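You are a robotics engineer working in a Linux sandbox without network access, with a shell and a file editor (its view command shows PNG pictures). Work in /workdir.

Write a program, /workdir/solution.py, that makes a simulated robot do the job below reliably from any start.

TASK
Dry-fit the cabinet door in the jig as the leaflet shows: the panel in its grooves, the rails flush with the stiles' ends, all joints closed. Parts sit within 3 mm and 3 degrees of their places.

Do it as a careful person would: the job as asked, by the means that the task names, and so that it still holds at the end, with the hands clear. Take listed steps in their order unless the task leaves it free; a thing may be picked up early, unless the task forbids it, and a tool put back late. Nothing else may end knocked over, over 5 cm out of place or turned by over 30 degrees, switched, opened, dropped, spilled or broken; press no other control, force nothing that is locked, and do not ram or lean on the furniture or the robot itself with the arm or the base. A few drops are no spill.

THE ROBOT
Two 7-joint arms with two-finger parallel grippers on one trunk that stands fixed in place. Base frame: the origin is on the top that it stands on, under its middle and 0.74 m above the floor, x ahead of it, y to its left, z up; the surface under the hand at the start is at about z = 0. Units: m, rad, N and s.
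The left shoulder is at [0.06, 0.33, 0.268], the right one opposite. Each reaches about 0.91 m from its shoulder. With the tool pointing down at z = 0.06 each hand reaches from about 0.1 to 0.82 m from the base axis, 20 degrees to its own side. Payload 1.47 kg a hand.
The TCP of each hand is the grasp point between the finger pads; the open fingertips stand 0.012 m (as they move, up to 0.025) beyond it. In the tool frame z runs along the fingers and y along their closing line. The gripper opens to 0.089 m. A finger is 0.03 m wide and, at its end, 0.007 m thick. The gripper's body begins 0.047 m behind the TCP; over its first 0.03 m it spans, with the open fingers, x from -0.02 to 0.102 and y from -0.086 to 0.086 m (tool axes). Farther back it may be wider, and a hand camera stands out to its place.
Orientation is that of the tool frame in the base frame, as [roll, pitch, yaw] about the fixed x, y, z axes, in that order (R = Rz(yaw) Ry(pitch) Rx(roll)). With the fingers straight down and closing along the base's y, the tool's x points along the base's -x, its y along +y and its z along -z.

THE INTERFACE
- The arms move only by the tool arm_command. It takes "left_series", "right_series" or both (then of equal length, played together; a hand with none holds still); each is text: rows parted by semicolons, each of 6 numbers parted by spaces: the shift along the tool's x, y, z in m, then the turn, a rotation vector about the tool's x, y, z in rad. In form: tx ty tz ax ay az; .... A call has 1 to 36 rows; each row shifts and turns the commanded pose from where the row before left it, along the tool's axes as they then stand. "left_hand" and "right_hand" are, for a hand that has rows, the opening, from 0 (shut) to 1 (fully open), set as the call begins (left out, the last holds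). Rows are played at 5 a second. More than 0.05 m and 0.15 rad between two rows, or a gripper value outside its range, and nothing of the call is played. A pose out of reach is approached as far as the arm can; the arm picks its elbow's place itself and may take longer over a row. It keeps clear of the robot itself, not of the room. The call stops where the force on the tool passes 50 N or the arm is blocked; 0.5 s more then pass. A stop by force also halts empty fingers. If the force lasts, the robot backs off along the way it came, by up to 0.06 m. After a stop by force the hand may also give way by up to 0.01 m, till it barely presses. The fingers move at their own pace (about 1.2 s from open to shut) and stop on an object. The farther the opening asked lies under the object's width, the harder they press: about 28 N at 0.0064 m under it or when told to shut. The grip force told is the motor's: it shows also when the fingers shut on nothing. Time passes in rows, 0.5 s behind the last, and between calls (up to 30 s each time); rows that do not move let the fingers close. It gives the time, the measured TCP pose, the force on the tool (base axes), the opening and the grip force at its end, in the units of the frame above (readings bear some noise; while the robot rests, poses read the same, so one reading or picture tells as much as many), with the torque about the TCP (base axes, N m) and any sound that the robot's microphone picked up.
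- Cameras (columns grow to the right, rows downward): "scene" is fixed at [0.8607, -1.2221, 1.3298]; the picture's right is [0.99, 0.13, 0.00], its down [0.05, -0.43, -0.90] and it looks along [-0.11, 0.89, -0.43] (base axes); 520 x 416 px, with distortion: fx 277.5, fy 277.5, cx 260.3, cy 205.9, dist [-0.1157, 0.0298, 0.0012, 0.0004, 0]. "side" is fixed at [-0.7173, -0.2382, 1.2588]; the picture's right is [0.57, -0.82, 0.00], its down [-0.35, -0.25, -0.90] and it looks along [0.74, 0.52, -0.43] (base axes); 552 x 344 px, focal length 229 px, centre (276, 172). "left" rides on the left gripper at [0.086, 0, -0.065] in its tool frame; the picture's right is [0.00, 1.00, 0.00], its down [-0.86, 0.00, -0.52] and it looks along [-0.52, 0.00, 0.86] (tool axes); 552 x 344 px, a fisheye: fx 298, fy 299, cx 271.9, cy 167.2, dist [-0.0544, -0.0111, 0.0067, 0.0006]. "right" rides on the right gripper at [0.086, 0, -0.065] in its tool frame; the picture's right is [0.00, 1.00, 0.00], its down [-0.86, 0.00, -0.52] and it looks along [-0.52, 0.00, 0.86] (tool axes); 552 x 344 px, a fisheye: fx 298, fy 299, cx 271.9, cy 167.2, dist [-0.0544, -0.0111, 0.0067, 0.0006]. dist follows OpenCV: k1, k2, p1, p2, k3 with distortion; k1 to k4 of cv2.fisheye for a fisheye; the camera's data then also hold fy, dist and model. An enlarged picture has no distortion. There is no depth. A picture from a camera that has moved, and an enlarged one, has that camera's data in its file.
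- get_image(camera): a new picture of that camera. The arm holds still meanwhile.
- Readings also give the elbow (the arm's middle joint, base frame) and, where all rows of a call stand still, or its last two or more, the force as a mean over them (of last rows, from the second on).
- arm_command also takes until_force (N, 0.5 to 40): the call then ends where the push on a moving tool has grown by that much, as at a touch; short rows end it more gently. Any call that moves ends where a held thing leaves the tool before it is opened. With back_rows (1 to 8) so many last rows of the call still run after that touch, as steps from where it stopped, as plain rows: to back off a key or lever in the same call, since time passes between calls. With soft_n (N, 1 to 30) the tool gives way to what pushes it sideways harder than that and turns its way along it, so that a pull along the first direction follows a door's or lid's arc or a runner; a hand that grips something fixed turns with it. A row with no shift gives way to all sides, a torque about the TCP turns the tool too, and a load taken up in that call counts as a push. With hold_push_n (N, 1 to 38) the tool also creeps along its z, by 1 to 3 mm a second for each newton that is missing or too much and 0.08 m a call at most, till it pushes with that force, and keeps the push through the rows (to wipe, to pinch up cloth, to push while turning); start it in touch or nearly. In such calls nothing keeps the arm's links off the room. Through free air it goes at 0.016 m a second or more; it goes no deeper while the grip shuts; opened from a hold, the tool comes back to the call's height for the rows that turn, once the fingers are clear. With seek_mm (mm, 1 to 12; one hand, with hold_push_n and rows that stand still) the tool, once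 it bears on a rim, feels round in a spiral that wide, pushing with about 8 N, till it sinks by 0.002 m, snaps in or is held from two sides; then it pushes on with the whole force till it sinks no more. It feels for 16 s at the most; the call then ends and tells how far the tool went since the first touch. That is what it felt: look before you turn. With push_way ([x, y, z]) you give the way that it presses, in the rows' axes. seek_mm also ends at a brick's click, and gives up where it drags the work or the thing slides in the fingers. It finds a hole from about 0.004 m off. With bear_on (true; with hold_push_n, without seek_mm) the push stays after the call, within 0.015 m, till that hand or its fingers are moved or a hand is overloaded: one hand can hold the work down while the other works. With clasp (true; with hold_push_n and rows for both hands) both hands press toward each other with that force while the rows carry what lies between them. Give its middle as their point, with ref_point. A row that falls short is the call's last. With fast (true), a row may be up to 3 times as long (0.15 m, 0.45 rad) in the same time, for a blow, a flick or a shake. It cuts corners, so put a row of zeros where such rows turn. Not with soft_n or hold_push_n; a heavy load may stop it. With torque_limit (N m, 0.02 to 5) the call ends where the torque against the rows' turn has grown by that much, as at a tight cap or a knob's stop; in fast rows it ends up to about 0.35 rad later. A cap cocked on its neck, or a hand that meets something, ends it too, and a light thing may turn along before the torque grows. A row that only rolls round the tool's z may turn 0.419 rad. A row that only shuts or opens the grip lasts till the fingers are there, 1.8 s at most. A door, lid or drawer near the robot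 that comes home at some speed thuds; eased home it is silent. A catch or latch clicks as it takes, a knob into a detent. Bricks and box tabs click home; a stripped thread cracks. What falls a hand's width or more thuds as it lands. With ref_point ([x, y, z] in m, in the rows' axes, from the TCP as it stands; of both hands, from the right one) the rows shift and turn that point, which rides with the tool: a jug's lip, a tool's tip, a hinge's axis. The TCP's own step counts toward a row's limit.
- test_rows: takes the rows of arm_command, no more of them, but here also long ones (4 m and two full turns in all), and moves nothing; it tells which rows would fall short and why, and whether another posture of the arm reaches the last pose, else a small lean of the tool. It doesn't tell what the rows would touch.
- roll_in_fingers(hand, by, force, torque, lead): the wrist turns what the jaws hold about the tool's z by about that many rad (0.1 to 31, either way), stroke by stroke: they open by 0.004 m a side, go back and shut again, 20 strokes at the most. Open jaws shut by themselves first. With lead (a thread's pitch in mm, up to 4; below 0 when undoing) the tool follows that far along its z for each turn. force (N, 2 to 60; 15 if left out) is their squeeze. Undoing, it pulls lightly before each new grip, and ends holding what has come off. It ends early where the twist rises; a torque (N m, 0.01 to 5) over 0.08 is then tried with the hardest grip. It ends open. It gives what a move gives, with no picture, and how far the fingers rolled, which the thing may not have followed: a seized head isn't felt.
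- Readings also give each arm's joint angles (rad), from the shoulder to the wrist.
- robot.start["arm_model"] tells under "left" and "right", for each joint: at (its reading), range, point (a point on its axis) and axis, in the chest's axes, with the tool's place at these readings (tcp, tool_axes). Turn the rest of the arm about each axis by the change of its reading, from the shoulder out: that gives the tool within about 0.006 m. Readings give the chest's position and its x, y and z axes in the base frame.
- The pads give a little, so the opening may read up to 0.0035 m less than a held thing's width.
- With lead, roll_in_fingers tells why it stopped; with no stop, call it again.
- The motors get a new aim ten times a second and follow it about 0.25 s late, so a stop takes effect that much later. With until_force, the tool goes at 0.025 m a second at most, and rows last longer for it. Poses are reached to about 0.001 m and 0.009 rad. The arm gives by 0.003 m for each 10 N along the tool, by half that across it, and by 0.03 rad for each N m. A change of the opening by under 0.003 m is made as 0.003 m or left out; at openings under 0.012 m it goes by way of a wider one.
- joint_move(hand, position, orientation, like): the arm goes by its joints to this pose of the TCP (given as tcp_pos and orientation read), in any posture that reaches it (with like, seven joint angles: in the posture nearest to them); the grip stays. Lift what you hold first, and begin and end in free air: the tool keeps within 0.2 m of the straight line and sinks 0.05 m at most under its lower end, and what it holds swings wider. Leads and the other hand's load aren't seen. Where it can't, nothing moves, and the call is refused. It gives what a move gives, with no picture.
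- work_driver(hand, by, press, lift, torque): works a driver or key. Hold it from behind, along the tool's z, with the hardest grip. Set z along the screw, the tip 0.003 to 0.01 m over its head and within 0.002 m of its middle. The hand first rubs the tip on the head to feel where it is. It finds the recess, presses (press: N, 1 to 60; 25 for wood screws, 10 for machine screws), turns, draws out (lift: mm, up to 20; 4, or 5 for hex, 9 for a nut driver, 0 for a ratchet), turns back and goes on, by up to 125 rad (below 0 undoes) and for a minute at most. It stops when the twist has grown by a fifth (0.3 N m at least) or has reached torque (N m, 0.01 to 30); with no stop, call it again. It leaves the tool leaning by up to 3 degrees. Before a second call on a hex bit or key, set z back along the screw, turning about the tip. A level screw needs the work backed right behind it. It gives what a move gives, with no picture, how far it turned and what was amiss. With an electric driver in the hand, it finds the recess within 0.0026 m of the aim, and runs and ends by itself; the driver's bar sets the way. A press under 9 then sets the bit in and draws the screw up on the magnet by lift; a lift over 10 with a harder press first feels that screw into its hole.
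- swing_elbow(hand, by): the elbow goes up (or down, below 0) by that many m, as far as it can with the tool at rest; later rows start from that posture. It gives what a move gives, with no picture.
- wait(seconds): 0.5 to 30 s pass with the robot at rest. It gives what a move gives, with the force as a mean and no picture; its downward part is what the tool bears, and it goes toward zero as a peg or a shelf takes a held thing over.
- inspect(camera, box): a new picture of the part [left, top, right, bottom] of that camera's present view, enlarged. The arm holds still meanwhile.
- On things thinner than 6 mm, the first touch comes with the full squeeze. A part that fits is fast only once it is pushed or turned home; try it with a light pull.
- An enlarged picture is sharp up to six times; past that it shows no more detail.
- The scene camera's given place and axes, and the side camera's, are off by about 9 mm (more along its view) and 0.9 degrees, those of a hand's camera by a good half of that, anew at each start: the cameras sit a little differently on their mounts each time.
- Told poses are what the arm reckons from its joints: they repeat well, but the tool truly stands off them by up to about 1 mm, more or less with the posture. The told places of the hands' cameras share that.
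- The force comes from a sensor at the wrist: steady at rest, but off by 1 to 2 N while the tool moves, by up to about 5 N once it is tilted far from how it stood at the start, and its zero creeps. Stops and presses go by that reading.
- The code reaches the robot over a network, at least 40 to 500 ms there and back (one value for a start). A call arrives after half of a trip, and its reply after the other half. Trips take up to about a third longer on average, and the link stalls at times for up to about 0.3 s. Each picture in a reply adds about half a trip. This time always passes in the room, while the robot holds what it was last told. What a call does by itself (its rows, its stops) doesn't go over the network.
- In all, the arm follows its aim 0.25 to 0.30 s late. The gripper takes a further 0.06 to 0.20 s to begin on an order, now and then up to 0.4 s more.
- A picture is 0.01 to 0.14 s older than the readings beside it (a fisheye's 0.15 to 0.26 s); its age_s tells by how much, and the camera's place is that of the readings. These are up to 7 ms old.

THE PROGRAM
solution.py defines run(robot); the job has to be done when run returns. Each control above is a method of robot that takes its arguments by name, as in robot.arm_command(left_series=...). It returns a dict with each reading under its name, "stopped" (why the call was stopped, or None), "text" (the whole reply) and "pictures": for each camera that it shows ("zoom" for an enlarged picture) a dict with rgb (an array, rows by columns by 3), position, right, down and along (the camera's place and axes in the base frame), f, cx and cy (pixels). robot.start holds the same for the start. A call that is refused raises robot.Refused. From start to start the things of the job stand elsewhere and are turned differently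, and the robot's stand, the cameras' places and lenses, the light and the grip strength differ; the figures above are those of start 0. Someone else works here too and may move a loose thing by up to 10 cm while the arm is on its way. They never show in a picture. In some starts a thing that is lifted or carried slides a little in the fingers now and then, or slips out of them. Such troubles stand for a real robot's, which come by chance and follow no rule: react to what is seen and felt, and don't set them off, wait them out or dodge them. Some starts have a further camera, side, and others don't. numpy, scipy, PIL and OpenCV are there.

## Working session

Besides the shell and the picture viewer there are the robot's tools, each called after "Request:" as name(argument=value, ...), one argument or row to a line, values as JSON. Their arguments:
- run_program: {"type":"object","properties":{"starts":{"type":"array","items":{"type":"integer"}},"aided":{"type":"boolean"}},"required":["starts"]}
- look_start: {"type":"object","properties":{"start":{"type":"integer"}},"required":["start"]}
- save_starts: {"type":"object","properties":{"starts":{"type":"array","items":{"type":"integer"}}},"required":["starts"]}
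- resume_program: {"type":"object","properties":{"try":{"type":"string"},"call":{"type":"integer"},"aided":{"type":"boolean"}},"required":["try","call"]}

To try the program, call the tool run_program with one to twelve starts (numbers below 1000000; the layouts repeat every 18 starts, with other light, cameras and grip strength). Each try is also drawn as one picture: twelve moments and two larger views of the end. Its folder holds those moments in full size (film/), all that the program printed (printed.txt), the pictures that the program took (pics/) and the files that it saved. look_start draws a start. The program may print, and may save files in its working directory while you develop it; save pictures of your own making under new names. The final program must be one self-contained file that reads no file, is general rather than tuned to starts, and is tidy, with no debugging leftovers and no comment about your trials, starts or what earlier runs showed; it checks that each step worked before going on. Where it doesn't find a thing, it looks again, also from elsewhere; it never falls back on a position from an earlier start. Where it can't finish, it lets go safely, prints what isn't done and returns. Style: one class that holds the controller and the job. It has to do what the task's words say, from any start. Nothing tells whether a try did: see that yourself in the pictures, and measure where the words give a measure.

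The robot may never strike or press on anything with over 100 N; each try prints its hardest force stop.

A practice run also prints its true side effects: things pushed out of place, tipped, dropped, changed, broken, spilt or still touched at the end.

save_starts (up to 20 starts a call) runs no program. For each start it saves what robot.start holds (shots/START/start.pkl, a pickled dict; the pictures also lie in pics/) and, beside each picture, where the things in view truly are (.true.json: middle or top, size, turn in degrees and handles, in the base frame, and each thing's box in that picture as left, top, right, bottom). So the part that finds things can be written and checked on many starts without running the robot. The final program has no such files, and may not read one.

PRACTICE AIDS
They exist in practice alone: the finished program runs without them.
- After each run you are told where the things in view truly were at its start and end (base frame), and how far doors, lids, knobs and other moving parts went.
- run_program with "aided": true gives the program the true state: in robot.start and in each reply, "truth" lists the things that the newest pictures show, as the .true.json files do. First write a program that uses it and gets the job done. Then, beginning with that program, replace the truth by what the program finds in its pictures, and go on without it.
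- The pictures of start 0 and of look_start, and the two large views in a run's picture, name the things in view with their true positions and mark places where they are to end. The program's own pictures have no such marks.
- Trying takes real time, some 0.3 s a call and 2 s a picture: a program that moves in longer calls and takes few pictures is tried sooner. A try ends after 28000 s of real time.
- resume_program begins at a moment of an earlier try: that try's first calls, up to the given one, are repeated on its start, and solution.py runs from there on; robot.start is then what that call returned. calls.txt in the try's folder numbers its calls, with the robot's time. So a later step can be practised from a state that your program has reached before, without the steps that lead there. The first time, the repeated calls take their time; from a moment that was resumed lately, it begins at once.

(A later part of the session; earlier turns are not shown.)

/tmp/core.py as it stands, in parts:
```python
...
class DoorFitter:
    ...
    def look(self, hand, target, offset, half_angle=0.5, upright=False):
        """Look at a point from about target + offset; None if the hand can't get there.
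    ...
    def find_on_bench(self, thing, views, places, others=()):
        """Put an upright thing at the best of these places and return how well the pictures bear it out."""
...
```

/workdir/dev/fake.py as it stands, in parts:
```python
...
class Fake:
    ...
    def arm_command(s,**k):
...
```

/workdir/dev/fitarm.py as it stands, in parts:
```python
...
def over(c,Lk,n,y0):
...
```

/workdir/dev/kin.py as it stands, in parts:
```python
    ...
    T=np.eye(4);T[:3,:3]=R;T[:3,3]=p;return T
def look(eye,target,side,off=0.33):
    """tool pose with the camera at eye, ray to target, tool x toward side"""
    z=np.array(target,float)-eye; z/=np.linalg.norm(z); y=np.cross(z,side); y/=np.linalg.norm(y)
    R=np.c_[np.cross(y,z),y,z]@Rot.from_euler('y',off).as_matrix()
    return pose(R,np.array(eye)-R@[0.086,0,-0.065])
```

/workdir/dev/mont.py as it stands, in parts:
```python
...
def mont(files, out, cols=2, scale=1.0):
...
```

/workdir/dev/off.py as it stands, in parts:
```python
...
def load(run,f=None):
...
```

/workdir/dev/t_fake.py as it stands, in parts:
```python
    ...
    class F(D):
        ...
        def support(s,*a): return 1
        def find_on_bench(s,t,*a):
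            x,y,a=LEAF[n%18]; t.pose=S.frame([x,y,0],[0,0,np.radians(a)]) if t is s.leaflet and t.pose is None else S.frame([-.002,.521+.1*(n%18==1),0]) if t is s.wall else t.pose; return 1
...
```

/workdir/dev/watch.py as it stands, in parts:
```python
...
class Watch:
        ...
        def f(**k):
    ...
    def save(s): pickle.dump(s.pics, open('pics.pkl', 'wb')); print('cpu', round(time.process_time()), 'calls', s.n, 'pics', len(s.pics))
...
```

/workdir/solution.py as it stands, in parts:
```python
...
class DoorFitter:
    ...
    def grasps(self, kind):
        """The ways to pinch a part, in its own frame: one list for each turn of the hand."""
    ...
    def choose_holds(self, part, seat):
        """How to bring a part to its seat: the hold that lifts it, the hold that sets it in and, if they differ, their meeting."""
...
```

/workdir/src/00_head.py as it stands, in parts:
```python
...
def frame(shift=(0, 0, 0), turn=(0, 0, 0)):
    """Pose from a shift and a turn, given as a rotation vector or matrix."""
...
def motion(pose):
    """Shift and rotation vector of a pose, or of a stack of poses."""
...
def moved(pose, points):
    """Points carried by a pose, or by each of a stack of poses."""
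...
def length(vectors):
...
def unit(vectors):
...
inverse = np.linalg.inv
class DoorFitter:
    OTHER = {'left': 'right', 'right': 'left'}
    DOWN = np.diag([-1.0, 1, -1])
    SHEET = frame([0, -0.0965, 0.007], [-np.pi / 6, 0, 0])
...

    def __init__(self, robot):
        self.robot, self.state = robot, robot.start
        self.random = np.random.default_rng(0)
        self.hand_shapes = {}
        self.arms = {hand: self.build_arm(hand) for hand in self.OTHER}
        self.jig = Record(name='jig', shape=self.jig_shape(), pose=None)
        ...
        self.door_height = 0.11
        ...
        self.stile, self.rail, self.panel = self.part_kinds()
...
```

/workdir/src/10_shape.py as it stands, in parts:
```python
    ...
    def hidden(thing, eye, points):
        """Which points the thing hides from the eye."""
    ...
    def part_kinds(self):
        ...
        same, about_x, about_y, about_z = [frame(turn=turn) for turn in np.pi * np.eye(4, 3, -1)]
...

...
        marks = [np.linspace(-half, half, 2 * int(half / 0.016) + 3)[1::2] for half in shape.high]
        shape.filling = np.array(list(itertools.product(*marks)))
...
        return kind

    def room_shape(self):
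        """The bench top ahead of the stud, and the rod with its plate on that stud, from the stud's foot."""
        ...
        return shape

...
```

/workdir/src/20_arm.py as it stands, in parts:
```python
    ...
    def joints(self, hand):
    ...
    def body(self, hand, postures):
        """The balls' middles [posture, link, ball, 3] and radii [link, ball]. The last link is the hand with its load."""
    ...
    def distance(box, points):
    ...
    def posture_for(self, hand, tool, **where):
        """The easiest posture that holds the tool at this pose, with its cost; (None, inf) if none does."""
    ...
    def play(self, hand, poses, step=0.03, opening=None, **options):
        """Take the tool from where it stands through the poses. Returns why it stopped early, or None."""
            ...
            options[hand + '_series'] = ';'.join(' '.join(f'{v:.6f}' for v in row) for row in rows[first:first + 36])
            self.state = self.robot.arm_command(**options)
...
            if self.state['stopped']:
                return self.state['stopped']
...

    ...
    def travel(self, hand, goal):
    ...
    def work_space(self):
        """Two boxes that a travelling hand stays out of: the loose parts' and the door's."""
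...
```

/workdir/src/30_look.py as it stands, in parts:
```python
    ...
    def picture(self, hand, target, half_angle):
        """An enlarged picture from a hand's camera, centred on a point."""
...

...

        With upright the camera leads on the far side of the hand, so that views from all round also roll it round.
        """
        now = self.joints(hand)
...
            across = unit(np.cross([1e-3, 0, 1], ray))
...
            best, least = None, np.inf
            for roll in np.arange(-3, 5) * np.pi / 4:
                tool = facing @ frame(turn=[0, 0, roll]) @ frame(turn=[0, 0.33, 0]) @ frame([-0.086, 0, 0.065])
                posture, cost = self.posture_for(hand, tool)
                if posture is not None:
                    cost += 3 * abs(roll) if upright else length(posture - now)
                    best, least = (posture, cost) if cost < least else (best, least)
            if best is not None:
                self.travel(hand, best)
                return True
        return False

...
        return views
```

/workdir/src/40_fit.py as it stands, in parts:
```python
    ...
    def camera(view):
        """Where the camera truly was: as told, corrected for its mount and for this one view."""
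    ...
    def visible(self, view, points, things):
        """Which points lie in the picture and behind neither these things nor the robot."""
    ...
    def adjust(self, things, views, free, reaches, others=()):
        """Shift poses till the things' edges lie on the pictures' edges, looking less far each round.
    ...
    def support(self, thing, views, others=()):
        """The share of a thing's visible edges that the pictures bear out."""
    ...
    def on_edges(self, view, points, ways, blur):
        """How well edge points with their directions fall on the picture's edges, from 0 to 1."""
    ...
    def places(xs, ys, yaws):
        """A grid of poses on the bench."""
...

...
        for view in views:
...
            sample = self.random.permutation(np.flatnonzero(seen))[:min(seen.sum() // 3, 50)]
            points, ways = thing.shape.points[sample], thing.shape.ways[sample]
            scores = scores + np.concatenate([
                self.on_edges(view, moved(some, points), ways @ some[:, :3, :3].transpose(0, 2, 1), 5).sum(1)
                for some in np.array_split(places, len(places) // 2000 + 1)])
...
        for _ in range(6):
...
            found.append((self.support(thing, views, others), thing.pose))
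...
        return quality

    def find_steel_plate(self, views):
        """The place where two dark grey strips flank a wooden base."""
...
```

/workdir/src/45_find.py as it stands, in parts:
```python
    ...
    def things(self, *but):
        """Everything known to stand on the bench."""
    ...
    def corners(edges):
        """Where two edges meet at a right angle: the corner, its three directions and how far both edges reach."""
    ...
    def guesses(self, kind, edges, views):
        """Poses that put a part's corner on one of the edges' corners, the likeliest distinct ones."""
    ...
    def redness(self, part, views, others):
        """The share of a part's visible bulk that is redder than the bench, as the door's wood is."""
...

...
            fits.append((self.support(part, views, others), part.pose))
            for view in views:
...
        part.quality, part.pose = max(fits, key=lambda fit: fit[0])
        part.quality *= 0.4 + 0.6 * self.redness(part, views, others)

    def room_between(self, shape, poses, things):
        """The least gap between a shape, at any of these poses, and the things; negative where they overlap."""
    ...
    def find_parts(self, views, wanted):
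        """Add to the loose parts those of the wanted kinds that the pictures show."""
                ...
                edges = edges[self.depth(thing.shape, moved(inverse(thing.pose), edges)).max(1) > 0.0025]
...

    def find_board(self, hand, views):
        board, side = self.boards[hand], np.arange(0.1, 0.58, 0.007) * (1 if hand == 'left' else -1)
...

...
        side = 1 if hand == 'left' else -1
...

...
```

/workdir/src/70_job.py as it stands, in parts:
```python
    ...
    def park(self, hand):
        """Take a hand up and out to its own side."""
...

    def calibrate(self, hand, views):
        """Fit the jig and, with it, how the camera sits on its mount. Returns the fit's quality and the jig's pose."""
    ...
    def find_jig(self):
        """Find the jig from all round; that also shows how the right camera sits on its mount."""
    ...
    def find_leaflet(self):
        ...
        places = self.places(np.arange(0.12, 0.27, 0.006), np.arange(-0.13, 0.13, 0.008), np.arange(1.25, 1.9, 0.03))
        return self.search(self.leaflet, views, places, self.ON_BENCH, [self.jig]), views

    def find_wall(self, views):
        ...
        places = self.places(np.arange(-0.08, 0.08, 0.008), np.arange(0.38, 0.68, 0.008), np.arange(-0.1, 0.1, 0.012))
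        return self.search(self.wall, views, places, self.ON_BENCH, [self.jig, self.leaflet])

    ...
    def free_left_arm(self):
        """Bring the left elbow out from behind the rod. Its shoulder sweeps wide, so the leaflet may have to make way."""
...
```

```bash
cd /workdir && python3 - <<'E'
p='src/40_fit.py'; s=open(p).read()
a=s.index("    def find_on_bench"); b=s.index("    def find_steel_plate")
s=s[:a]+'''    def search(self, thing, views, places, leeway, others=()):
        """Put a thing at the best of these places, or leave it near its own; returns how well the pictures bear it out."""
        usual, scores = Record(shape=thing.shape, pose=places.mean(0) if thing.pose is None else thing.pose), 0
        for view in views:
            seen = self.visible(view, moved(usual.pose, thing.shape.points), [*others] + [usual] * (thing.pose is not None))
            if thing.pose is None:
                seen &= ~self.hidden(Record(shape=thing.shape, pose=np.eye(4)), [0, 0, 9], thing.shape.points)
            sample = self.random.permutation(np.flatnonzero(seen))[:min(seen.sum() // 3, 50)]
            points, ways = thing.shape.points[sample], thing.shape.ways[sample]
            scores = scores + np.concatenate([
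                self.on_edges(view, moved(some, points), ways @ some[:, :3, :3].transpose(0, 2, 1), 5).sum(1)
                for some in np.array_split(places, len(places) // 2000 + 1)])
        starts, found = [] if thing.pose is None else [thing.pose], []
        for _ in range(6):
            starts.append(places[scores.argmax()])
            scores[length(moved(places - starts[-1], thing.shape.corners[:8])).max(1) < 0.01] = 0
        for thing.pose in starts:
            self.adjust([thing], views, [(thing, leeway)], (8, 6, 4, 3, 2, 2), others)
            found.append((self.support(thing, views, others), thing.pose))
        quality, thing.pose = max(found, key=lambda entry: entry[0] + 0.03 * (entry is found[0]))
        return quality

'''+s[b:]
open(p,'w').write(s.rstrip('\n')+'\n')

p='src/45_find.py'; s=open(p).read()
a=s.index("    def settle"); b=s.index("    def room_between")
s=s[:a]+'''    def settle(self, part, views, starts, reaches):
        """Fit a loose part from each of these poses and keep the best fit. The views give a little, as the arm does."""
        fits, others = [], self.things(part)
        for part.pose in starts:
            self.adjust([part], views, [(part, self.LOOSE)] + [(view, self.IN_VIEW / 4) for view in views], reaches, others)
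            fits.append((self.support(part, views, others), part.pose))
            for view in views:
                view.pose = np.eye(4)
        part.quality, part.pose = max(fits, key=lambda fit: fit[0])
        part.quality *= 0.4 + 0.6 * self.redness(part, views, others)

'''+s[b:]
a=s.index("            best = Record(quality=0.25")
s=s[:a]+'''            parts = [Record(kind=kind, shape=kind.shape, pose=pose) for pose in self.guesses(kind, edges[:900], views)
                     if self.room_between(kind.shape, pose, self.things()) > -0.005]
            for part in parts:
                self.settle(part, views, part.pose @ kind.confused[:2], (5, 4, 3, 3, 2, 2))
            print('   find', kind.name, sorted([round(float(p.quality), 2) for p in parts])[::-1][:3])  #D
            parts = [part for part in parts if part.quality > 0.5]
            self.loose += sorted(parts, key=lambda part: -part.quality)[:1]

    def find_board(self, hand, views):
        board, side = self.boards[hand], np.arange(0.1, 0.58, 0.007) * (1 if hand == 'left' else -1)
        if board.pose is None or self.support(board, views, self.things(board)) < 0.4:
            board.pose, places = None, self.places(np.arange(0.38, 0.62, 0.007), side, np.arange(0, np.pi, 0.06))
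            if self.search(board, views, places, self.ON_BENCH, self.things()) < 0.3:
                board.pose = None

    def survey(self, hand, middle):
        """Look over a piece of the bench from four sides; forget what is no longer there and note what is."""
        side = 1 if hand == 'left' else -1
        self.park(self.OTHER[hand])
        views = self.views_of(hand, [*middle, 0.03], half_angle=0.55, offsets=[
            (0.03, 0.21 * side, 0.4), (0.22, 0, 0.4), (0.01, -0.22 * side, 0.4), (-0.13, -0.04 * side, 0.44)])
        self.loose = [part for part in self.loose if length(part.pose[:2, 3] - middle) > 0.2]
        if abs(middle[1]) > 0.2:
            self.find_board(hand, views)
        wanted = [self.stile, self.stile, self.panel, self.rail, self.rail]
        for part in self.loose + self.fitted:
            del wanted[[kind is part.kind for kind in wanted].index(True)]
        self.find_parts(views, wanted)

    def examine(self, part):
        """Take a close look at a loose part from three sides, above all for where its groove is."""
        hand, middle = 'left' if part.pose[1, 3] > 0.05 else 'right', part.pose[:3, 3]
        self.park(self.OTHER[hand])
        views = self.views_of(hand, middle, [(0, -0.19, 0.29), (0.17, 0, 0.3), (0, 0.19, 0.29)],
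                              half_angle=0.18 + length(part.kind.size))
        before = part.pose  #D
        self.settle(part, views, part.pose @ part.kind.confused, (12, 8, 6, 4, 3, 2, 2))
        print('   examine', part.kind.name, round(part.quality, 2), mm(inverse(before) @ part.pose))  #D
        if part.quality < 0.45:
            self.forget(part)
            raise RuntimeError(f'the {part.kind.name} is no longer where it was')

    def forget(self, part):
        self.loose = [other for other in self.loose if other is not part]
'''
open(p,'w').write(s)

p='src/10_shape.py'; s=open(p).read()
a=s.index("        kinds = []"); b=s.index("    def room_shape")
s=s[:a]+'''        by_a_tenon = [frame([0, 0, z]) @ turn for z in (0, 0.01, -0.01) for turn in (same, about_z)]
        return (self.kind('stile', stile, (240, 19, 57), [same, about_z], [same, about_x]),
                self.kind('rail', rail, (57, 19, 75), [same, about_x], by_a_tenon),
                self.kind('panel', panel, (144, 6, 94), [same, about_x, about_y, about_z], [same]))

    def kind(self, name, prisms, size, alike, confused):
        """A kind of part. alike are the turns that leave it unchanged, confused the moves that leave it looking much the same."""
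        shape = self.shape(prisms)
        marks = [np.linspace(-half, half, 2 * int(half / 0.016) + 3)[1::2] for half in shape.high]
        shape.filling = np.array(list(itertools.product(*marks)))
        kind = Record(name=name, shape=shape, size=np.array(size) / 1000, alike=np.array(alike), confused=np.array(confused))
        kind.grasps = self.grasps(kind)
        return kind

'''+s[b:]
open(p,'w').write(s)

p='src/00_head.py'; s=open(p).read()
a=s.index("    # How far a fit"); b=s.index("    def __init__")
s=s[:a]+'''    # How far a fit may shift and turn a thing, a camera on its mount, or the camera for one view.
    ON_BENCH = np.array([0.01, 0.01, 0, 0, 0, 0.05])
    LOOSE = np.array([0.005, 0.005, 0.005, 0.1, 0.1, 0.1])
    IN_GRIP = np.array([0.004, 0.0005, 0.004, 0.004, 0.08, 0.004])
    ON_MOUNT = np.array([0.006, 0.006, 0.012, 0.012, 0.012, 0.012])
    IN_VIEW = np.array([0.0015, 0.0015, 0.0015, 0.005, 0.005, 0.005])

'''+s[b:]
s=s.replace("self.loose, self.fitted = [], []","self.loose, self.fitted, self.seats = [], [], []")
open(p,'w').write(s)

p='src/20_arm.py'; s=open(p).read()
s=s.replace('''            self.state = self.robot.arm_command(**options)
''','''            self.state = self.robot.arm_command(**options)
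            self.check_grips()
''')
open(p,'w').write(s)

p='src/30_look.py'; s=open(p).read()
a=s.index("    def look(")
s=s[:a]+'''    def aim(self, hand, target, offsets, upright=False):
        """Bring a camera to target + the first offset that it can reach, facing the target. Returns whether it could.

        With upright the camera leads on the far side of the hand, so that views from all round also roll it round.
        """
        now = self.joints(hand)
        for offset in offsets:
            ray = unit(-offset)
            across = unit(np.cross([1e-3, 0, 1], ray))
            facing = frame(target + offset, np.c_[np.cross(across, ray), across, ray])
            best, least = None, np.inf
            for roll in np.arange(-3, 5) * np.pi / 4:
                tool = facing @ frame(turn=[0, 0, roll]) @ frame(turn=[0, 0.33, 0]) @ frame([-0.086, 0, 0.065])
                posture, cost = self.posture_for(hand, tool)
                if posture is not None:
                    cost += 3 * abs(roll) if upright else length(posture - now)
                    best, least = (posture, cost) if cost < least else (best, least)
            if best is not None:
                self.travel(hand, best)
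                return True
        return False

    def views_of(self, hand, target, offsets, half_angle=0.5, upright=False):
        """Pictures of a point from about these offsets, as far as the hand gets there."""
        views, spreads = [], np.array([0, 0.1, 0.1, 0.15, 0.15, 0.2, 0.2, 0.25, 0.3, 0.3, 0.4, 0.4])
        for offset in np.array(offsets, float):
            near = offset + self.random.normal(0, length(offset), (12, 3)) * [1, 1, 0.4] * spreads[:, None]
            if self.aim(hand, np.array(target, float), near, upright):
                views.append(self.picture(hand, target, half_angle))
        if len(views) < min(2, len(offsets) - 1):
            raise RuntimeError(f'the {hand} hand cannot get its camera into place')
        return views
'''
open(p,'w').write(s)

p='src/70_job.py'; s=open(p).read()
a=s.index("    def views_of"); b=s.index("    def calibrate")
s=s[:a]+s[b:]
s=s.replace("self.find_on_bench(self.leaflet, views, places, [self.jig])","self.search(self.leaflet, views, places, self.ON_BENCH, [self.jig])")
s=s.replace("self.find_on_bench(self.wall, views, places, [","self.search(self.wall, views, places, self.ON_BENCH, [")
open(p,'w').write(s)
E
cat > src/60_handle.py <<'E'

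    # ------------------------------------------------------------------ handling parts

    def check_grips(self):
        for hand, arm in self.arms.items():
            if arm.load and self.state[hand + '_grip_width'] < arm.load.grasp.width - 0.005:
                name, arm.load = arm.load.kind.name, None
                raise RuntimeError(f'the {name} slipped out of the {hand} hand')

    def grip(self, hand, opening):
        """Set the fingers and wait for them."""
        self.play(hand, [self.tool(hand)], opening=opening)

    def feel(self, hand, poses, step=0.005, force=8):
        """Move slowly and stop at a touch. Returns whether there was one."""
        return bool(self.play(hand, poses, step, until_force=force))

    @staticmethod
    def slips(part):
        """The poses to which a part may have slid or swung between the fingers that hold it."""
        pivot, shifts = frame(part.grasp.touch, part.grasp.pose[:3, :3]), np.linspace(-0.024, 0.024, 13)
        moves = np.tile([frame(turn=[0, angle, 0]) for angle in np.linspace(-0.6, 0.6, 31)], (13, 13, 1, 1, 1))
        moves[..., 0, 3], moves[..., 2, 3] = shifts[:, None, None], shifts[:, None]
        return part.pose @ pivot @ moves.reshape(-1, 4, 4) @ inverse(pivot)

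    def take(self, part, hold, posture):
        """Go to a part, take a last look at it and close the fingers on it."""
        hand, grasp, back = hold.hand, hold.grasp, frame([0, 0, -0.06])
        offered = self.arms[self.OTHER[hand]].load is part
        self.travel(hand, posture)
        for near in (False, True):
            if near and self.feel(hand, [part.pose @ grasp.pose @ back]):
                raise RuntimeError(f'something is in the way to the {part.kind.name}')
            views, others = [self.picture(hand, part.pose[:3, 3], 0.55)], self.things(part)
            before = part.pose  #D
            if offered and not near:
                self.search(part, views, self.slips(part), self.LOOSE / 2, others)
            self.adjust([part], views, [(part, self.LOOSE / 4)], (12, 8, 6, 4, 3, 2), others)
            print('   take', hand, round(self.support(part, views, others), 2), mm(inverse(before) @ part.pose))  #D
            if self.support(part, views, others) < 0.35:
                self.forget(part)
                raise RuntimeError(f'the {part.kind.name} is no longer where it was')
        tool = part.pose @ grasp.pose
        self.grip(hand, hold.openings[0])
        self.feel(hand, [tool @ back, tool], 0.003, 6)
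        if length(self.tool(hand)[:3, 3] - tool[:3, 3]) > 0.005:
            raise RuntimeError(f'the fingers do not get round the {part.kind.name}')
        self.grip(hand, 0)
        print('   gripped', self.state[hand + '_grip_width'], self.state[hand + '_contact_force'], mm(inverse(tool) @ self.tool(hand)))  #D
        if not -0.0045 < self.state[hand + '_grip_width'] - grasp.width < 0.003:
            raise RuntimeError(f'the fingers missed the {part.kind.name}')
        self.forget(part)
        part.grasp, part.in_hand, part.home = grasp, inverse(grasp.pose), None if offered else part.pose
        self.arms[hand].load = part

    def release(self, hand, opening, back):
        """Let go of what a hand holds and draw the fingers off it."""
        self.arms[hand].load = None
        self.grip(hand, opening)
        self.play(hand, [self.tool(hand) @ frame([0, 0, -back])], 0.008)

    def rise(self, hand):
        """Go straight up till the hand and its load are over the work."""
        for _ in range(3):
            middles, radii = self.body(hand, self.joints(hand))
            lifts = np.arange(0, 0.25, 0.005)
            room = np.min([self.distance(box, middles[0, 6] + lifts[:, None, None] * [0, 0, 1]) - radii[6]
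                           for box in self.work_space()], (0, 2))
            lift = lifts[np.argmax(room > 0.025)]
            if not lift or not self.feel(hand, [frame([0, 0, lift]) @ self.tool(hand)], force=15):
                return
        raise RuntimeError(f'the {hand} hand is caught')

    def fetch(self, part, giver, taker, meeting):
        """Pick a part up and, where it needs another grasp, hand it over."""
        self.park(self.OTHER[giver.hand])
        self.take(part, giver, giver.postures[0])
        self.rise(giver.hand)
        if meeting:
            self.travel(giver.hand, meeting[0])
            part.pose = self.tool(giver.hand) @ part.in_hand
            self.take(part, taker, meeting[1])
            self.release(giver.hand, giver.openings[0], 0.11)
            self.grip(giver.hand, 0.089)
            self.park(giver.hand)

    # ------------------------------------------------------------------ building the door

    def watch(self, hand):
        """Bring a camera to where it sees the door's face."""
        own_side = unit(np.array([0.25, 1 if hand == 'left' else -1, 0]))
        ways = [frame(turn=[0, 0, yaw])[:3, 0] for yaw in np.arange(24) * np.pi / 12]
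        offsets = [(abs(way @ self.jig.pose[:3, 1]) + 0.6 * way @ own_side - height, way * reach + [0, 0, height])
                   for way in ways for reach, height in ((0.33, 0.19), (0.27, 0.25))]
        if not self.aim(hand, self.jig.pose[:3, 3] + [0, 0, 0.11], [offset for _, offset in sorted(offsets, key=lambda o: -o[0])]):
            raise RuntimeError(f'the {hand} hand cannot get a view of the door')

    def door_views(self, hand, others=()):
        """Pictures from the working hand and from the watching one, both tied to the jig."""
        views = [self.picture(hand, moved(self.tool(hand), np.array([[0, 0, 0.08]]))[0], 0.55),
                 self.picture(self.OTHER[hand], self.jig.pose[:3, 3] + [0, 0, 0.11], 0.45)]
        self.adjust([self.jig], views, [(view, self.IN_VIEW) for view in views], (10, 8, 6, 4, 3, 2, 2),
                    [*others, *self.things(self.jig)])
        return views

    def line_up(self, hand, goal):
        """Move the held part till the pictures show it at the goal."""
        part = self.arms[hand].load
        for _ in range(4):
            part.pose = self.tool(hand) @ part.in_hand
            views = self.door_views(hand, [part])
            tool = self.camera(views[0]) @ inverse(views[0].told @ views[0].arm.mount.pose) @ self.tool(hand)
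            part.pose = tool @ part.in_hand
            quality = self.search(part, views, self.slips(part), self.IN_GRIP, self.things())
            print('   line', round(quality, 2), [round(float(self.support(self.jig, [v], [part, *self.fitted])), 2) for v in views], 'slip', mm(inverse(tool @ part.in_hand) @ part.pose), 'off', mm(inverse(goal) @ part.pose))  #D
            if quality < 0.35:
                raise RuntimeError(f'the {part.kind.name} is not to be seen in the hand')
            part.in_hand = inverse(tool) @ part.pose
            miss = length(moved(goal - part.pose, part.shape.corners)).max()
            aim = goal @ inverse(part.pose) @ self.tool(hand)
            level = frame([0, 0, max(part.pose[2, 3] - goal[2, 3], 0)]) @ aim
            if self.feel(hand, [level, aim], 0.003, 6):
                self.play(hand, [frame([0, 0, 0.006]) @ self.tool(hand)], 0.003)
            elif miss < 0.003:
                return aim
        raise RuntimeError(f'the {part.kind.name} does not come into line')

    def lower(self, hand, tool):
        """Lower the held part till it sits with the tool at this pose; where it lands on an edge, try beside that."""
        for x, y in ((0, 0), (0, 1), (0, -1), (1, 0), (-1, 0), (0, 2), (0, -2)):
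            aim = frame(self.jig.pose[:3, :2] @ [x, y] * 0.0013) @ tool
            height = self.tool(hand)[2, 3] - tool[2, 3]
            self.feel(hand, [frame([0, 0, height]) @ aim, frame([0, 0, -0.005]) @ aim], 0.0015, 8)
            print('   lower', x, y, mm(inverse(aim) @ self.tool(hand)), self.state[hand + '_contact_force'], self.state[hand + '_torque'], bool(self.state['stopped']))  #D
            if self.tool(hand)[2, 3] - tool[2, 3] < 0.003:
                return
            self.play(hand, [frame([0, 0, 0.006]) @ self.tool(hand)], 0.003)
        raise RuntimeError(f'the {self.arms[hand].load.kind.name} does not go in')

    def set_in(self, seat, hold):
        """Carry the held part over its seat, line it up under the other hand's eye, lower it and let go."""
        hand, part = hold.hand, self.arms[hold.hand].load
        self.travel(hand, hold.postures[-1])
        self.watch(self.OTHER[hand])
        for height in seat.stages:
            tool = frame([0, 0, -height]) @ self.line_up(hand, frame([0, 0, height]) @ hold.goal)
        self.lower(hand, tool)
        seat.part, part.pose = part, hold.goal
        self.note_door()
        self.release(hand, hold.openings[-1], 0.045)
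        self.rise(hand)
        self.grip(hand, 0.089)
        self.check_door(self.door_views(hand))

    def note_door(self):
        self.fitted = [seat.part for seat in self.seats if seat.part]
        self.door_height = max([0.11] + [moved(part.pose, part.shape.corners)[:, 2].max() for part in self.fitted])

    def check_door(self, views):
        """Measure the fitted parts. One that is off its seat counts as loose again."""
        for seat in [seat for seat in self.seats if seat.part]:
            part, others = seat.part, self.things(seat.part)
            self.adjust([part], views, [(part, self.IN_GRIP)], (8, 6, 4, 3, 2, 2), others)
            off = min((motion(inverse(seat.pose) @ part.pose @ turn) for turn in part.kind.alike), key=length)
            print('   check', seat.name, round(self.support(part, views, others), 2), np.round(1000 * off, 1))  #D
        self.note_door()
E
cat > src/80_run.py <<'E'

    # ------------------------------------------------------------------ the job

    def get_ready(self):
        views = self.find_jig()
        views += self.find_leaflet()[1]
        self.find_wall(views)
        if self.joints('left')[1] < 0.05:
            self.free_left_arm()
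        self.park('right')
        views = self.views_of('left', self.jig.pose[:3, 3] + [0, 0, 0.03], upright=True, offsets=[
            (-0.14, 0, 0.39), (0.01, -0.12, 0.37), (0.17, 0.03, 0.36), (0.01, 0.23, 0.35)])
        self.calibrate('left', views)

    def lay_out_seats(self):
        """The parts' places in the leaflet's order, with the heights over them at which a part is lined up."""
        seats = [('bottom stile', self.stile, frame([0, 0, 0.0485]), [0.095]),
                 ('first rail', self.rail, frame([0.0918, 0, 0.1145]), [0.048, 0.014]),
                 ('second rail', self.rail, frame([-0.0918, 0, 0.1145], [0, 0, np.pi]), [0.048, 0.014]),
                 ('panel', self.panel, frame([0, 0, 0.114]), [0.099]),
                 ('top stile', self.stile, frame([0, 0, 0.1805], [np.pi, 0, 0]), [0.015])]
        self.seats = [Record(name=name, kind=kind, pose=self.jig.pose @ pose, stages=stages, part=None)
                      for name, kind, pose, stages in seats]

    def fill(self, seat):
        """Bring a part into a seat, for choice the one that stands most nearly as it is needed."""
        parts = [part for part in self.loose if part.kind is seat.kind]
        for part in sorted(parts, key=lambda part: -(seat.pose @ part.kind.alike @ inverse(part.pose))[:, 2, 2].max()):
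            self.examine(part)
            giver, taker, meeting = self.choose_holds(part, seat)
            print(self.robot.n, seat.name, giver and show(giver, part.pose), meeting and show(taker, taker.goal))  #D
            if giver:
                self.fetch(part, giver, taker, meeting)
                self.set_in(seat, taker)
                return
        raise RuntimeError(f'no {seat.kind.name} can be grasped')

    def run(self):
        self.get_ready()
        self.lay_out_seats()
        self.survey('left', [0.49, 0.37])
        self.survey('right', [0.5, -0.25])
        for seat in self.seats:
            self.fill(seat)
        for hand in self.arms:
            self.park(hand)
E
cat >> dev/watch.py <<'E'
def mm(T): return '[' + ' '.join(f'{v:.1f}' for v in 1000 * motion(T)[:3]) + '|' + ' '.join(f'{v:.0f}' for v in 1000 * motion(T)[3:]) + ']'
def show(h, pose):
    T = pose @ h.grasp.pose
    return f"{h.hand[0]} w{h.grasp.width*1000:.0f} o{[round(o*1000) for o in h.openings]} t{np.round(h.grasp.touch*1000).astype(int)} lean{np.degrees(np.arccos(min(1,-T[2,2]))):.0f} c{h.cost:.0f}"
E
cat > dev/main.py <<'E'
def run(robot):
    w = Watch(robot); f = DoorFitter(w)
    try: f.run()
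    finally: w.save()
E
cat > dev/build <<'E'
#!/bin/sh
cd /workdir && cat src/*.py dev/watch.py dev/${1:-main}.py > solution.py && python3 -m py_compile solution.py
E
chmod +x dev/build; dev/build; python3 -m pyflakes solution.py 2>&1 | head
```

```text
python3.13: No module named pyflakes
```

Request:
resume_program(
  try="018_start12",
  call=198,
  aided=true,
)

```text
start 12: the program ran to its end; ended at 1331 s after 444 calls; force stops 0; side effects: none; picture: runs/022_start12/film.png
truly, at the start (base frame, m): door jig middle [0.526, -0.018, 0.055], turned 176.0 degrees; grooved stile middle [0.524, -0.247, 0.038], turned -180.0 degrees; tenoned rail middle [0.567, 0.222, 0.047], turned 179.0 degrees; tenoned rail middle [0.599, 0.528, 0.01], turned -45.0 degrees; thin door panel middle [0.424, 0.409, 0.056], turned 85.0 degrees; grooved stile middle [0.524, -0.317, 0.038], turned -180.0 degrees; leaflet middle [0.196, -0.036, 0.133], turned 81.0 degrees; rail board middle [0.469, 0.405, 0.012], turned 85.0 degrees; stile board middle [0.524, -0.282, 0.011], turned 90.0 degrees
truly, at the end (base frame, m): door jig middle [0.526, -0.018, 0.055], turned 176.0 degrees; grooved stile middle [0.527, -0.018, 0.049], turned -4.0 degrees; tenoned rail middle [0.435, -0.012, 0.115], turned -4.0 degrees; tenoned rail middle [0.618, -0.024, 0.115], turned 176.0 degrees; thin door panel middle [0.527, -0.018, 0.114], turned 177.0 degrees; grooved stile middle [0.526, -0.018, 0.182], turned -3.0 degrees; rail board middle [0.47, 0.405, 0.012], turned 85.0 degrees; stile board middle [0.524, -0.282, 0.011], turned 90.0 degrees
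amine rail 0.69 [-0.5 0.3 0.5|12 1 17]
215 second rail l w57 o[83] t[ 0 -3  0] lean0 c6 r w19 o[45] t[ 0  0 17] lean0 c2
   take left 0.71 [-0.1 0.0 0.1|15 -3 1]
   take left 0.73 [0.2 0.1 -0.3|3 3 -2]
   gripped 0.0569 [0.2, 0.1, -0.1] [0.6 -0.5 0.7|4 -3 -5]
   take right 0.87 [-1.1 -1.5 0.3|-13 -15 15]
   take right 0.84 [-0.0 0.3 0.1|-0 5 1]
   gripped 0.0191 [-0.2, -0.6, -0.3] [-0.1 0.1 1.0|5 2 -2]
   line 0.72 [0.9, 0.76] slip [1.9 -0.1 1.4|-1 18 1] off [1.5 0.4 83.4|5 16 -3]
   line 0.78 [0.91, 0.76] slip [-0.4 -0.3 0.2|-0 -5 1] off [1.0 -0.3 -0.0|-3 1 7]
   line 0.77 [0.91, 0.75] slip [-0.0 -0.1 0.0|1 2 0] off [-0.1 0.5 33.8|-2 -5 -4]
   line 0.74 [0.75, 0.77] slip [0.3 0.3 -1.9|2 -4 -1] off [0.6 -0.9 0.2|-4 1 -4]
   lower 0 0 [0.6 0.1 -1.5|4 1 2] [-0.3, -0.9, 1.7] [0.06, -0.01, 0.01] True
   check bottom stile 0.74 [ 1.4 -0.2 -3.7 -1.1  2.2  1.9]
   check first rail 0.64 [-1.3 -0.   1.6 -0.3  0.1 -0.6]
   check second rail 0.78 [-0.5  0.5  1.6 -0.1 -0.6 -0.2]
   examine panel 0.75 [0.2 0.3 2.0|-11 1 -1]
305 panel l w6 o[32, 32] t[  4   0 -28] lean15 c7 None
   take left 0.79 [0.2 0.2 0.0|-6 -2 10]
   take left 0.72 [-0.2 -0.1 0.0|-1 2 0]
   gripped 0.0059 [-0.3, 0.3, 0.2] [-0.4 0.2 1.1|-6 5 5]
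   line 0.71 [0.89, 0.79] slip [-1.8 -0.4 15.2|-1 -48 1] off [-3.1 0.5 -15.1|-1 -48 1]
   line 0.78 [0.89, 0.78] slip [0.2 -0.4 0.4|-1 -3 1] off [0.2 -0.1 0.4|-5 1 2]
   lower 0 0 [0.3 -0.1 0.3|-2 2 -6] [-0.5, 0.1, 1.7] [0.04, -0.04, -0.03] False
   check bottom stile 0.75 [ 1.1 -0.6 -3.7 -0.5  3.7  4.3]
   check first rail 0.77 [-0.6  0.7  0.3 -0.7  6.6 -2. ]
   check second rail 0.77 [ 0.2  0.5  0.9  0.6 -2.  -0.2]
   check panel 0.66 [-0.3  0.1 -0.7 -0.3  1.2  2.8]
   examine stile 0.86 [0.0 0.0 0.3|-3 -3 -1]
393 top stile r w19 o[45, 45] t[  0   0 -10] lean0 c2 None
   take right 0.84 [0.1 0.1 0.1|1 8 4]
   take right 0.79 [0.1 -0.3 0.2|-3 0 -1]
   gripped 0.0191 [-0.1, -0.4, 0.7] [0.2 -0.1 0.2|-1 1 -2]
   line 0.88 [0.87, 0.76] slip [2.4 0.0 -2.0|-0 -10 -2] off [2.7 -0.9 -33.4|-1 -9 -6]
   line 0.81 [0.87, 0.76] slip [-0.0 -0.1 -0.2|-1 2 1] off [0.0 -0.0 -0.0|-1 -1 3]
   lower 0 0 [-0.2 0.1 -1.8|-0 2 -4] [-0.2, -0.3, 1.4] [-0.03, 0.06, -0.01] True
   check bottom stile 0.63 [ 1.4 -0.6 -1.5 -0.6 12.1  4.1]
   check first rail 0.52 [ -0.3   0.7   0.4  -1.2 -45.2  -2. ]
   check second rail 0.64 [ 0.5  0.5  1.2  0.6  3.6 -0.1]
   check panel 0.0 [-0.3  0.1 -0.7 -0.3  1.2  2.8]
   check top stile 0.85 [-0.3 -0.1 -1.7 -0.2  3.5 -4.9]
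cpu 73 calls 444 pics 86
```

```bash
cd /workdir; head -32 runs/022_start12/printed.txt; cp -r src /tmp/src_v1
```

```text
   find stile [0.2]
   find stile [0.2]
   find panel [0.84, 0.84, 0.84]
   find rail [0.74, 0.74, 0.66]
   find rail [0.63, 0.63, 0.63]
   find stile [0.88, 0.87, 0.87]
   find stile [0.87, 0.81, 0.81]
   examine stile 0.87 [-0.2 0.2 0.3|4 -1 -0]
105 bottom stile r w19 o[45, 45] t[ 0  0 10] lean0 c2 None
   take right 0.86 [0.1 -0.0 -0.7|-2 -8 -2]
   take right 0.83 [0.1 0.2 -0.4|2 -1 -0]
   gripped 0.0187 [-0.4, 0.2, -0.1] [0.5 0.6 0.4|-1 0 3]
   line 0.82 [0.88, 0.78] slip [3.8 -0.1 -6.4|-1 14 5] off [4.4 0.6 24.2|1 12 4]
   line 0.78 [0.88, 0.79] slip [0.2 0.2 0.4|-1 -1 1] off [-0.3 0.2 -0.2|1 4 5]
   lower 0 0 [-1.4 -0.1 -0.0|-0 -0 -3] [-1.0, -1.1, 1.2] [0.0, 0.15, 0.01] True
   check bottom stile 0.83 [ 1.4 -0.2 -1.3 -0.9 -4.5  1.8]
   examine rail 0.83 [-0.5 0.1 -0.6|-3 -3 0]
159 first rail l w19 o[45, 45] t[  0   0 -17] lean0 c2 None
   take left 0.76 [-0.2 0.0 -0.0|-1 2 -1]
   take left 0.85 [-0.1 0.2 0.1|-1 -1 1]
   gripped 0.0187 [-0.3, 0.1, 0.3] [-0.6 -0.1 1.3|-6 2 -2]
   line 0.72 [0.86, 0.79] slip [-0.2 -0.4 -1.4|2 -0 -2] off [-1.2 0.6 -30.2|-2 4 -5]
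   line 0.75 [0.85, 0.78] slip [0.1 -0.0 0.2|1 -7 0] off [0.2 0.2 -0.4|-1 -10 4]
   line 0.73 [0.85, 0.79] slip [-0.1 -0.1 -0.2|-1 2 0] off [-0.3 0.1 -34.5|0 1 -5]
   line 0.75 [0.82, 0.79] slip [-0.1 -0.1 0.2|-0 9 0] off [0.2 -0.3 0.3|-1 9 4]
   lower 0 0 [-0.4 0.2 -1.1|5 0 5] [0.1, 0.1, 0.9] [-0.06, 0.0, 0.02] True
   check bottom stile 0.86 [ 1.3 -0.2 -1.7 -1.1  7.7  1.5]
   check first rail 0.76 [-0.5 -0.   0.3  0.1 -2.4 -0.6]
   examine rail 0.69 [-0.5 0.3 0.5|12 1 17]
215 second rail l w57 o[83] t[ 0 -3  0] lean0 c6 r w19 o[45] t[ 0  0 17] lean0 c2
   take left 0.71 [-0.1 0.0 0.1|15 -3 1]
   take left 0.73 [0.2 0.1 -0.3|3 3 -2]
```

View /workdir/runs/022_start12/film.png

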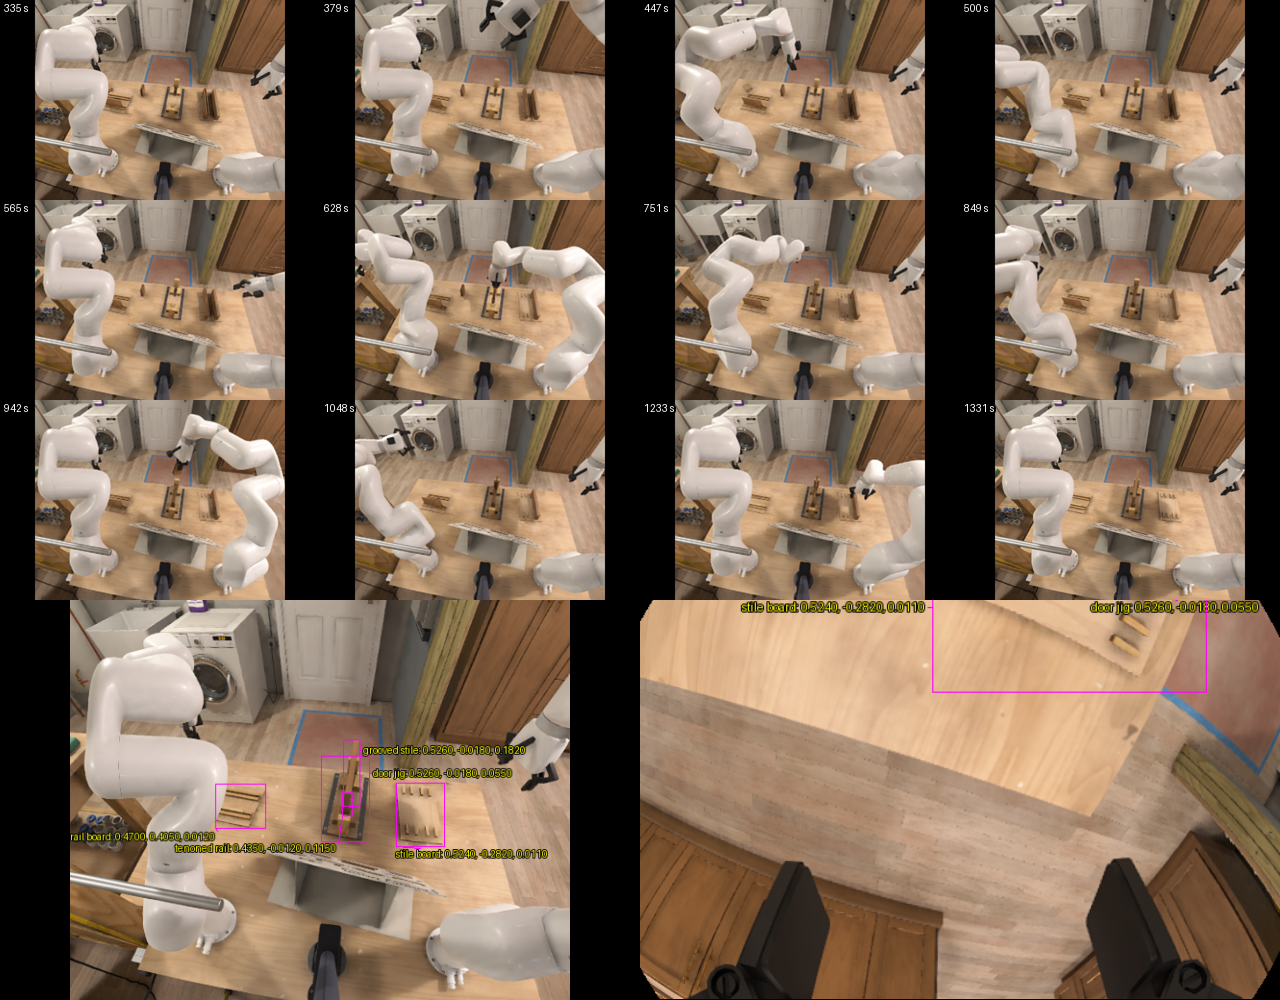

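```bash
cd /workdir && cat > dev/pics.py <<'E'
import sys,pickle,cv2
from mont import mont
P=pickle.load(open(f'/workdir/runs/{sys.argv[1]}/pics.pkl','rb')); ims=[]
for k in map(int,sys.argv[4:]):
    im=P[k]['rgb'][:,:,::-1].copy(); cv2.putText(im,f"{k%len(P)} call {P[k]['call']} {P[k]['hand']}",(5,18),0,.6,(255,0,0),2); ims.append(im)
mont(ims,'/tmp/m.png',int(sys.argv[2]),float(sys.argv[3]))
E
dev/py dev/pics.py 022_start12 3 1 -4 -3 -1
```

```text
(no output)
```

View /tmp/m.png

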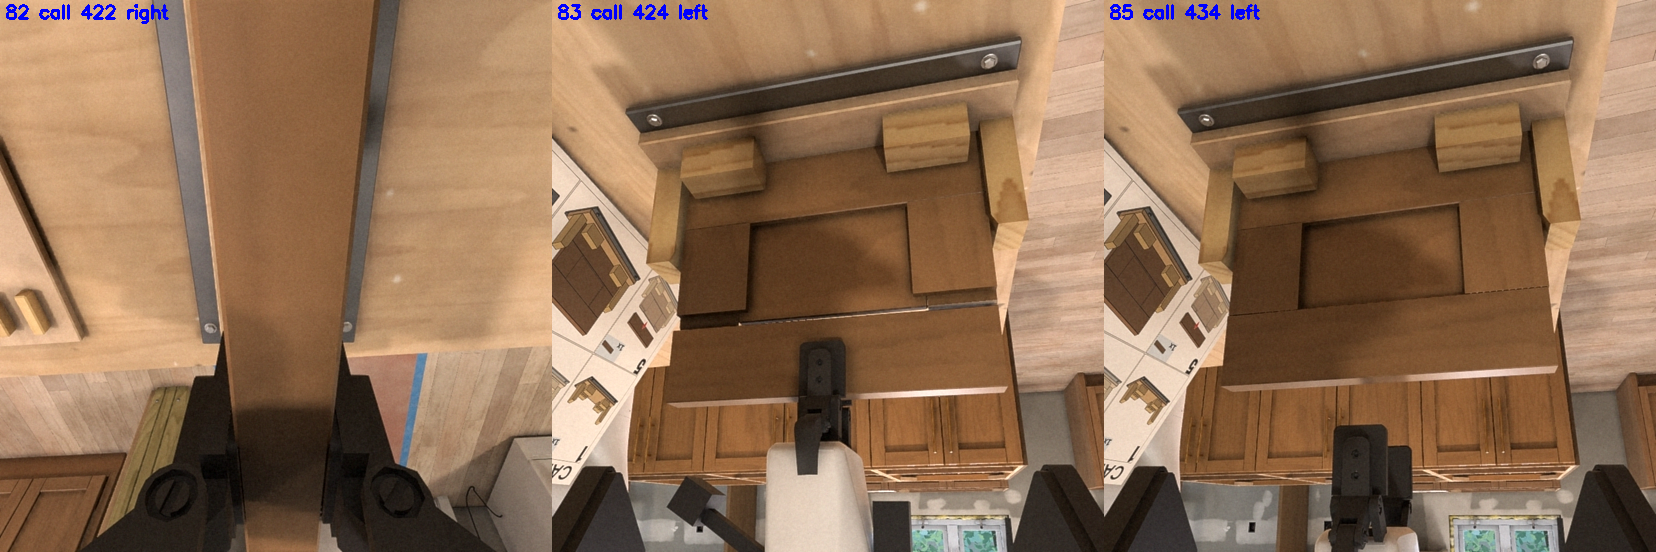

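```bash
cd /workdir && dev/py -c "
import pickle
P=pickle.load(open('runs/022_start12/pics.pkl','rb'))
for t in P[-1]['truth']: print({k:v for k,v in t.items() if k!='box'})
"; ls runs/022_start12 runs/022_start12/film; du -sh runs; df -h . | tail -1; cat start0/pics/000_scene.json | head -c 600
```

```text
{'name': 'door jig', 'centre': [0.526, -0.018, 0.055], 'size': [0.29, 0.14, 0.11], 'yaw': 176.0, 'tilt': 0, 'foot_top_z': [0.0, 0.11]}
{'name': 'grooved stile', 'centre': [0.527, -0.018, 0.049], 'size': [0.24, 0.019, 0.057], 'yaw': -4.0, 'tilt': 0, 'foot_top_z': [0.02, 0.077]}
{'name': 'tenoned rail', 'centre': [0.435, -0.012, 0.115], 'size': [0.057, 0.019, 0.095], 'yaw': -4.0, 'tilt': 0, 'foot_top_z': [0.068, 0.162]}
{'name': 'tenoned rail', 'centre': [0.618, -0.024, 0.115], 'size': [0.057, 0.019, 0.095], 'yaw': 176.0, 'tilt': 180, 'foot_top_z': [0.068, 0.162]}
{'name': 'thin door panel', 'centre': [0.527, -0.018, 0.114], 'size': [0.144, 0.006, 0.094], 'yaw': 177.0, 'tilt': 0, 'foot_top_z': [0.067, 0.161]}
{'name': 'grooved stile', 'centre': [0.526, -0.018, 0.182], 'size': [0.24, 0.019, 0.057], 'yaw': -3.0, 'tilt': 180, 'foot_top_z': [0.153, 0.21]}
{'name': 'leaflet', 'centre': [0.201, -0.028, 0.133], 'size': [0.42, 0.193, 0.265], 'yaw': 82.0, 'tilt': 0, 'foot_top_z': [0.0, 0.265]}
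{'name': 'stile board', 'centre': [0.524, -0.282, 0.011], 'size': [0.15, 0.26, 0.021], 'yaw': 90.0, 'tilt': 0, 'foot_top_z': [0.0, 0.021]}
{'name': 'rail board', 'centre': [0.47, 0.405, 0.012], 'size': [0.19, 0.17, 0.023], 'yaw': 85.0, 'tilt': 0, 'foot_top_z': [0.0, 0.023]}
runs/022_start12:
calls.txt
film
film.png
pics
pics.pkl
printed.txt
solution.py

runs/022_start12/film:
00_335s.png
01_379s.png
02_447s.png
03_500s.png
04_565s.png
05_628s.png
06_751s.png
07_849s.png
08_942s.png
09_1048s.png
10_1233s.png
11_1331s.png
1.2G	runs
/dev/vda        252G  3.0G   79G   4% /
{"position": [0.8607, -1.2221, 1.3298], "right": [0.9921, 0.1256, 0.0], "down": [0.0543, -0.4291, -0.9016], "along": [-0.1133, 0.8945, -0.4326], "f": 277.5, "cx": 260.3, "cy": 205.9, "fy": 277.5, "dist": [-0.1157, 0.0298, 0.0012, 0.0004, 0], "model": "radial", "age_s": 0.053}
```

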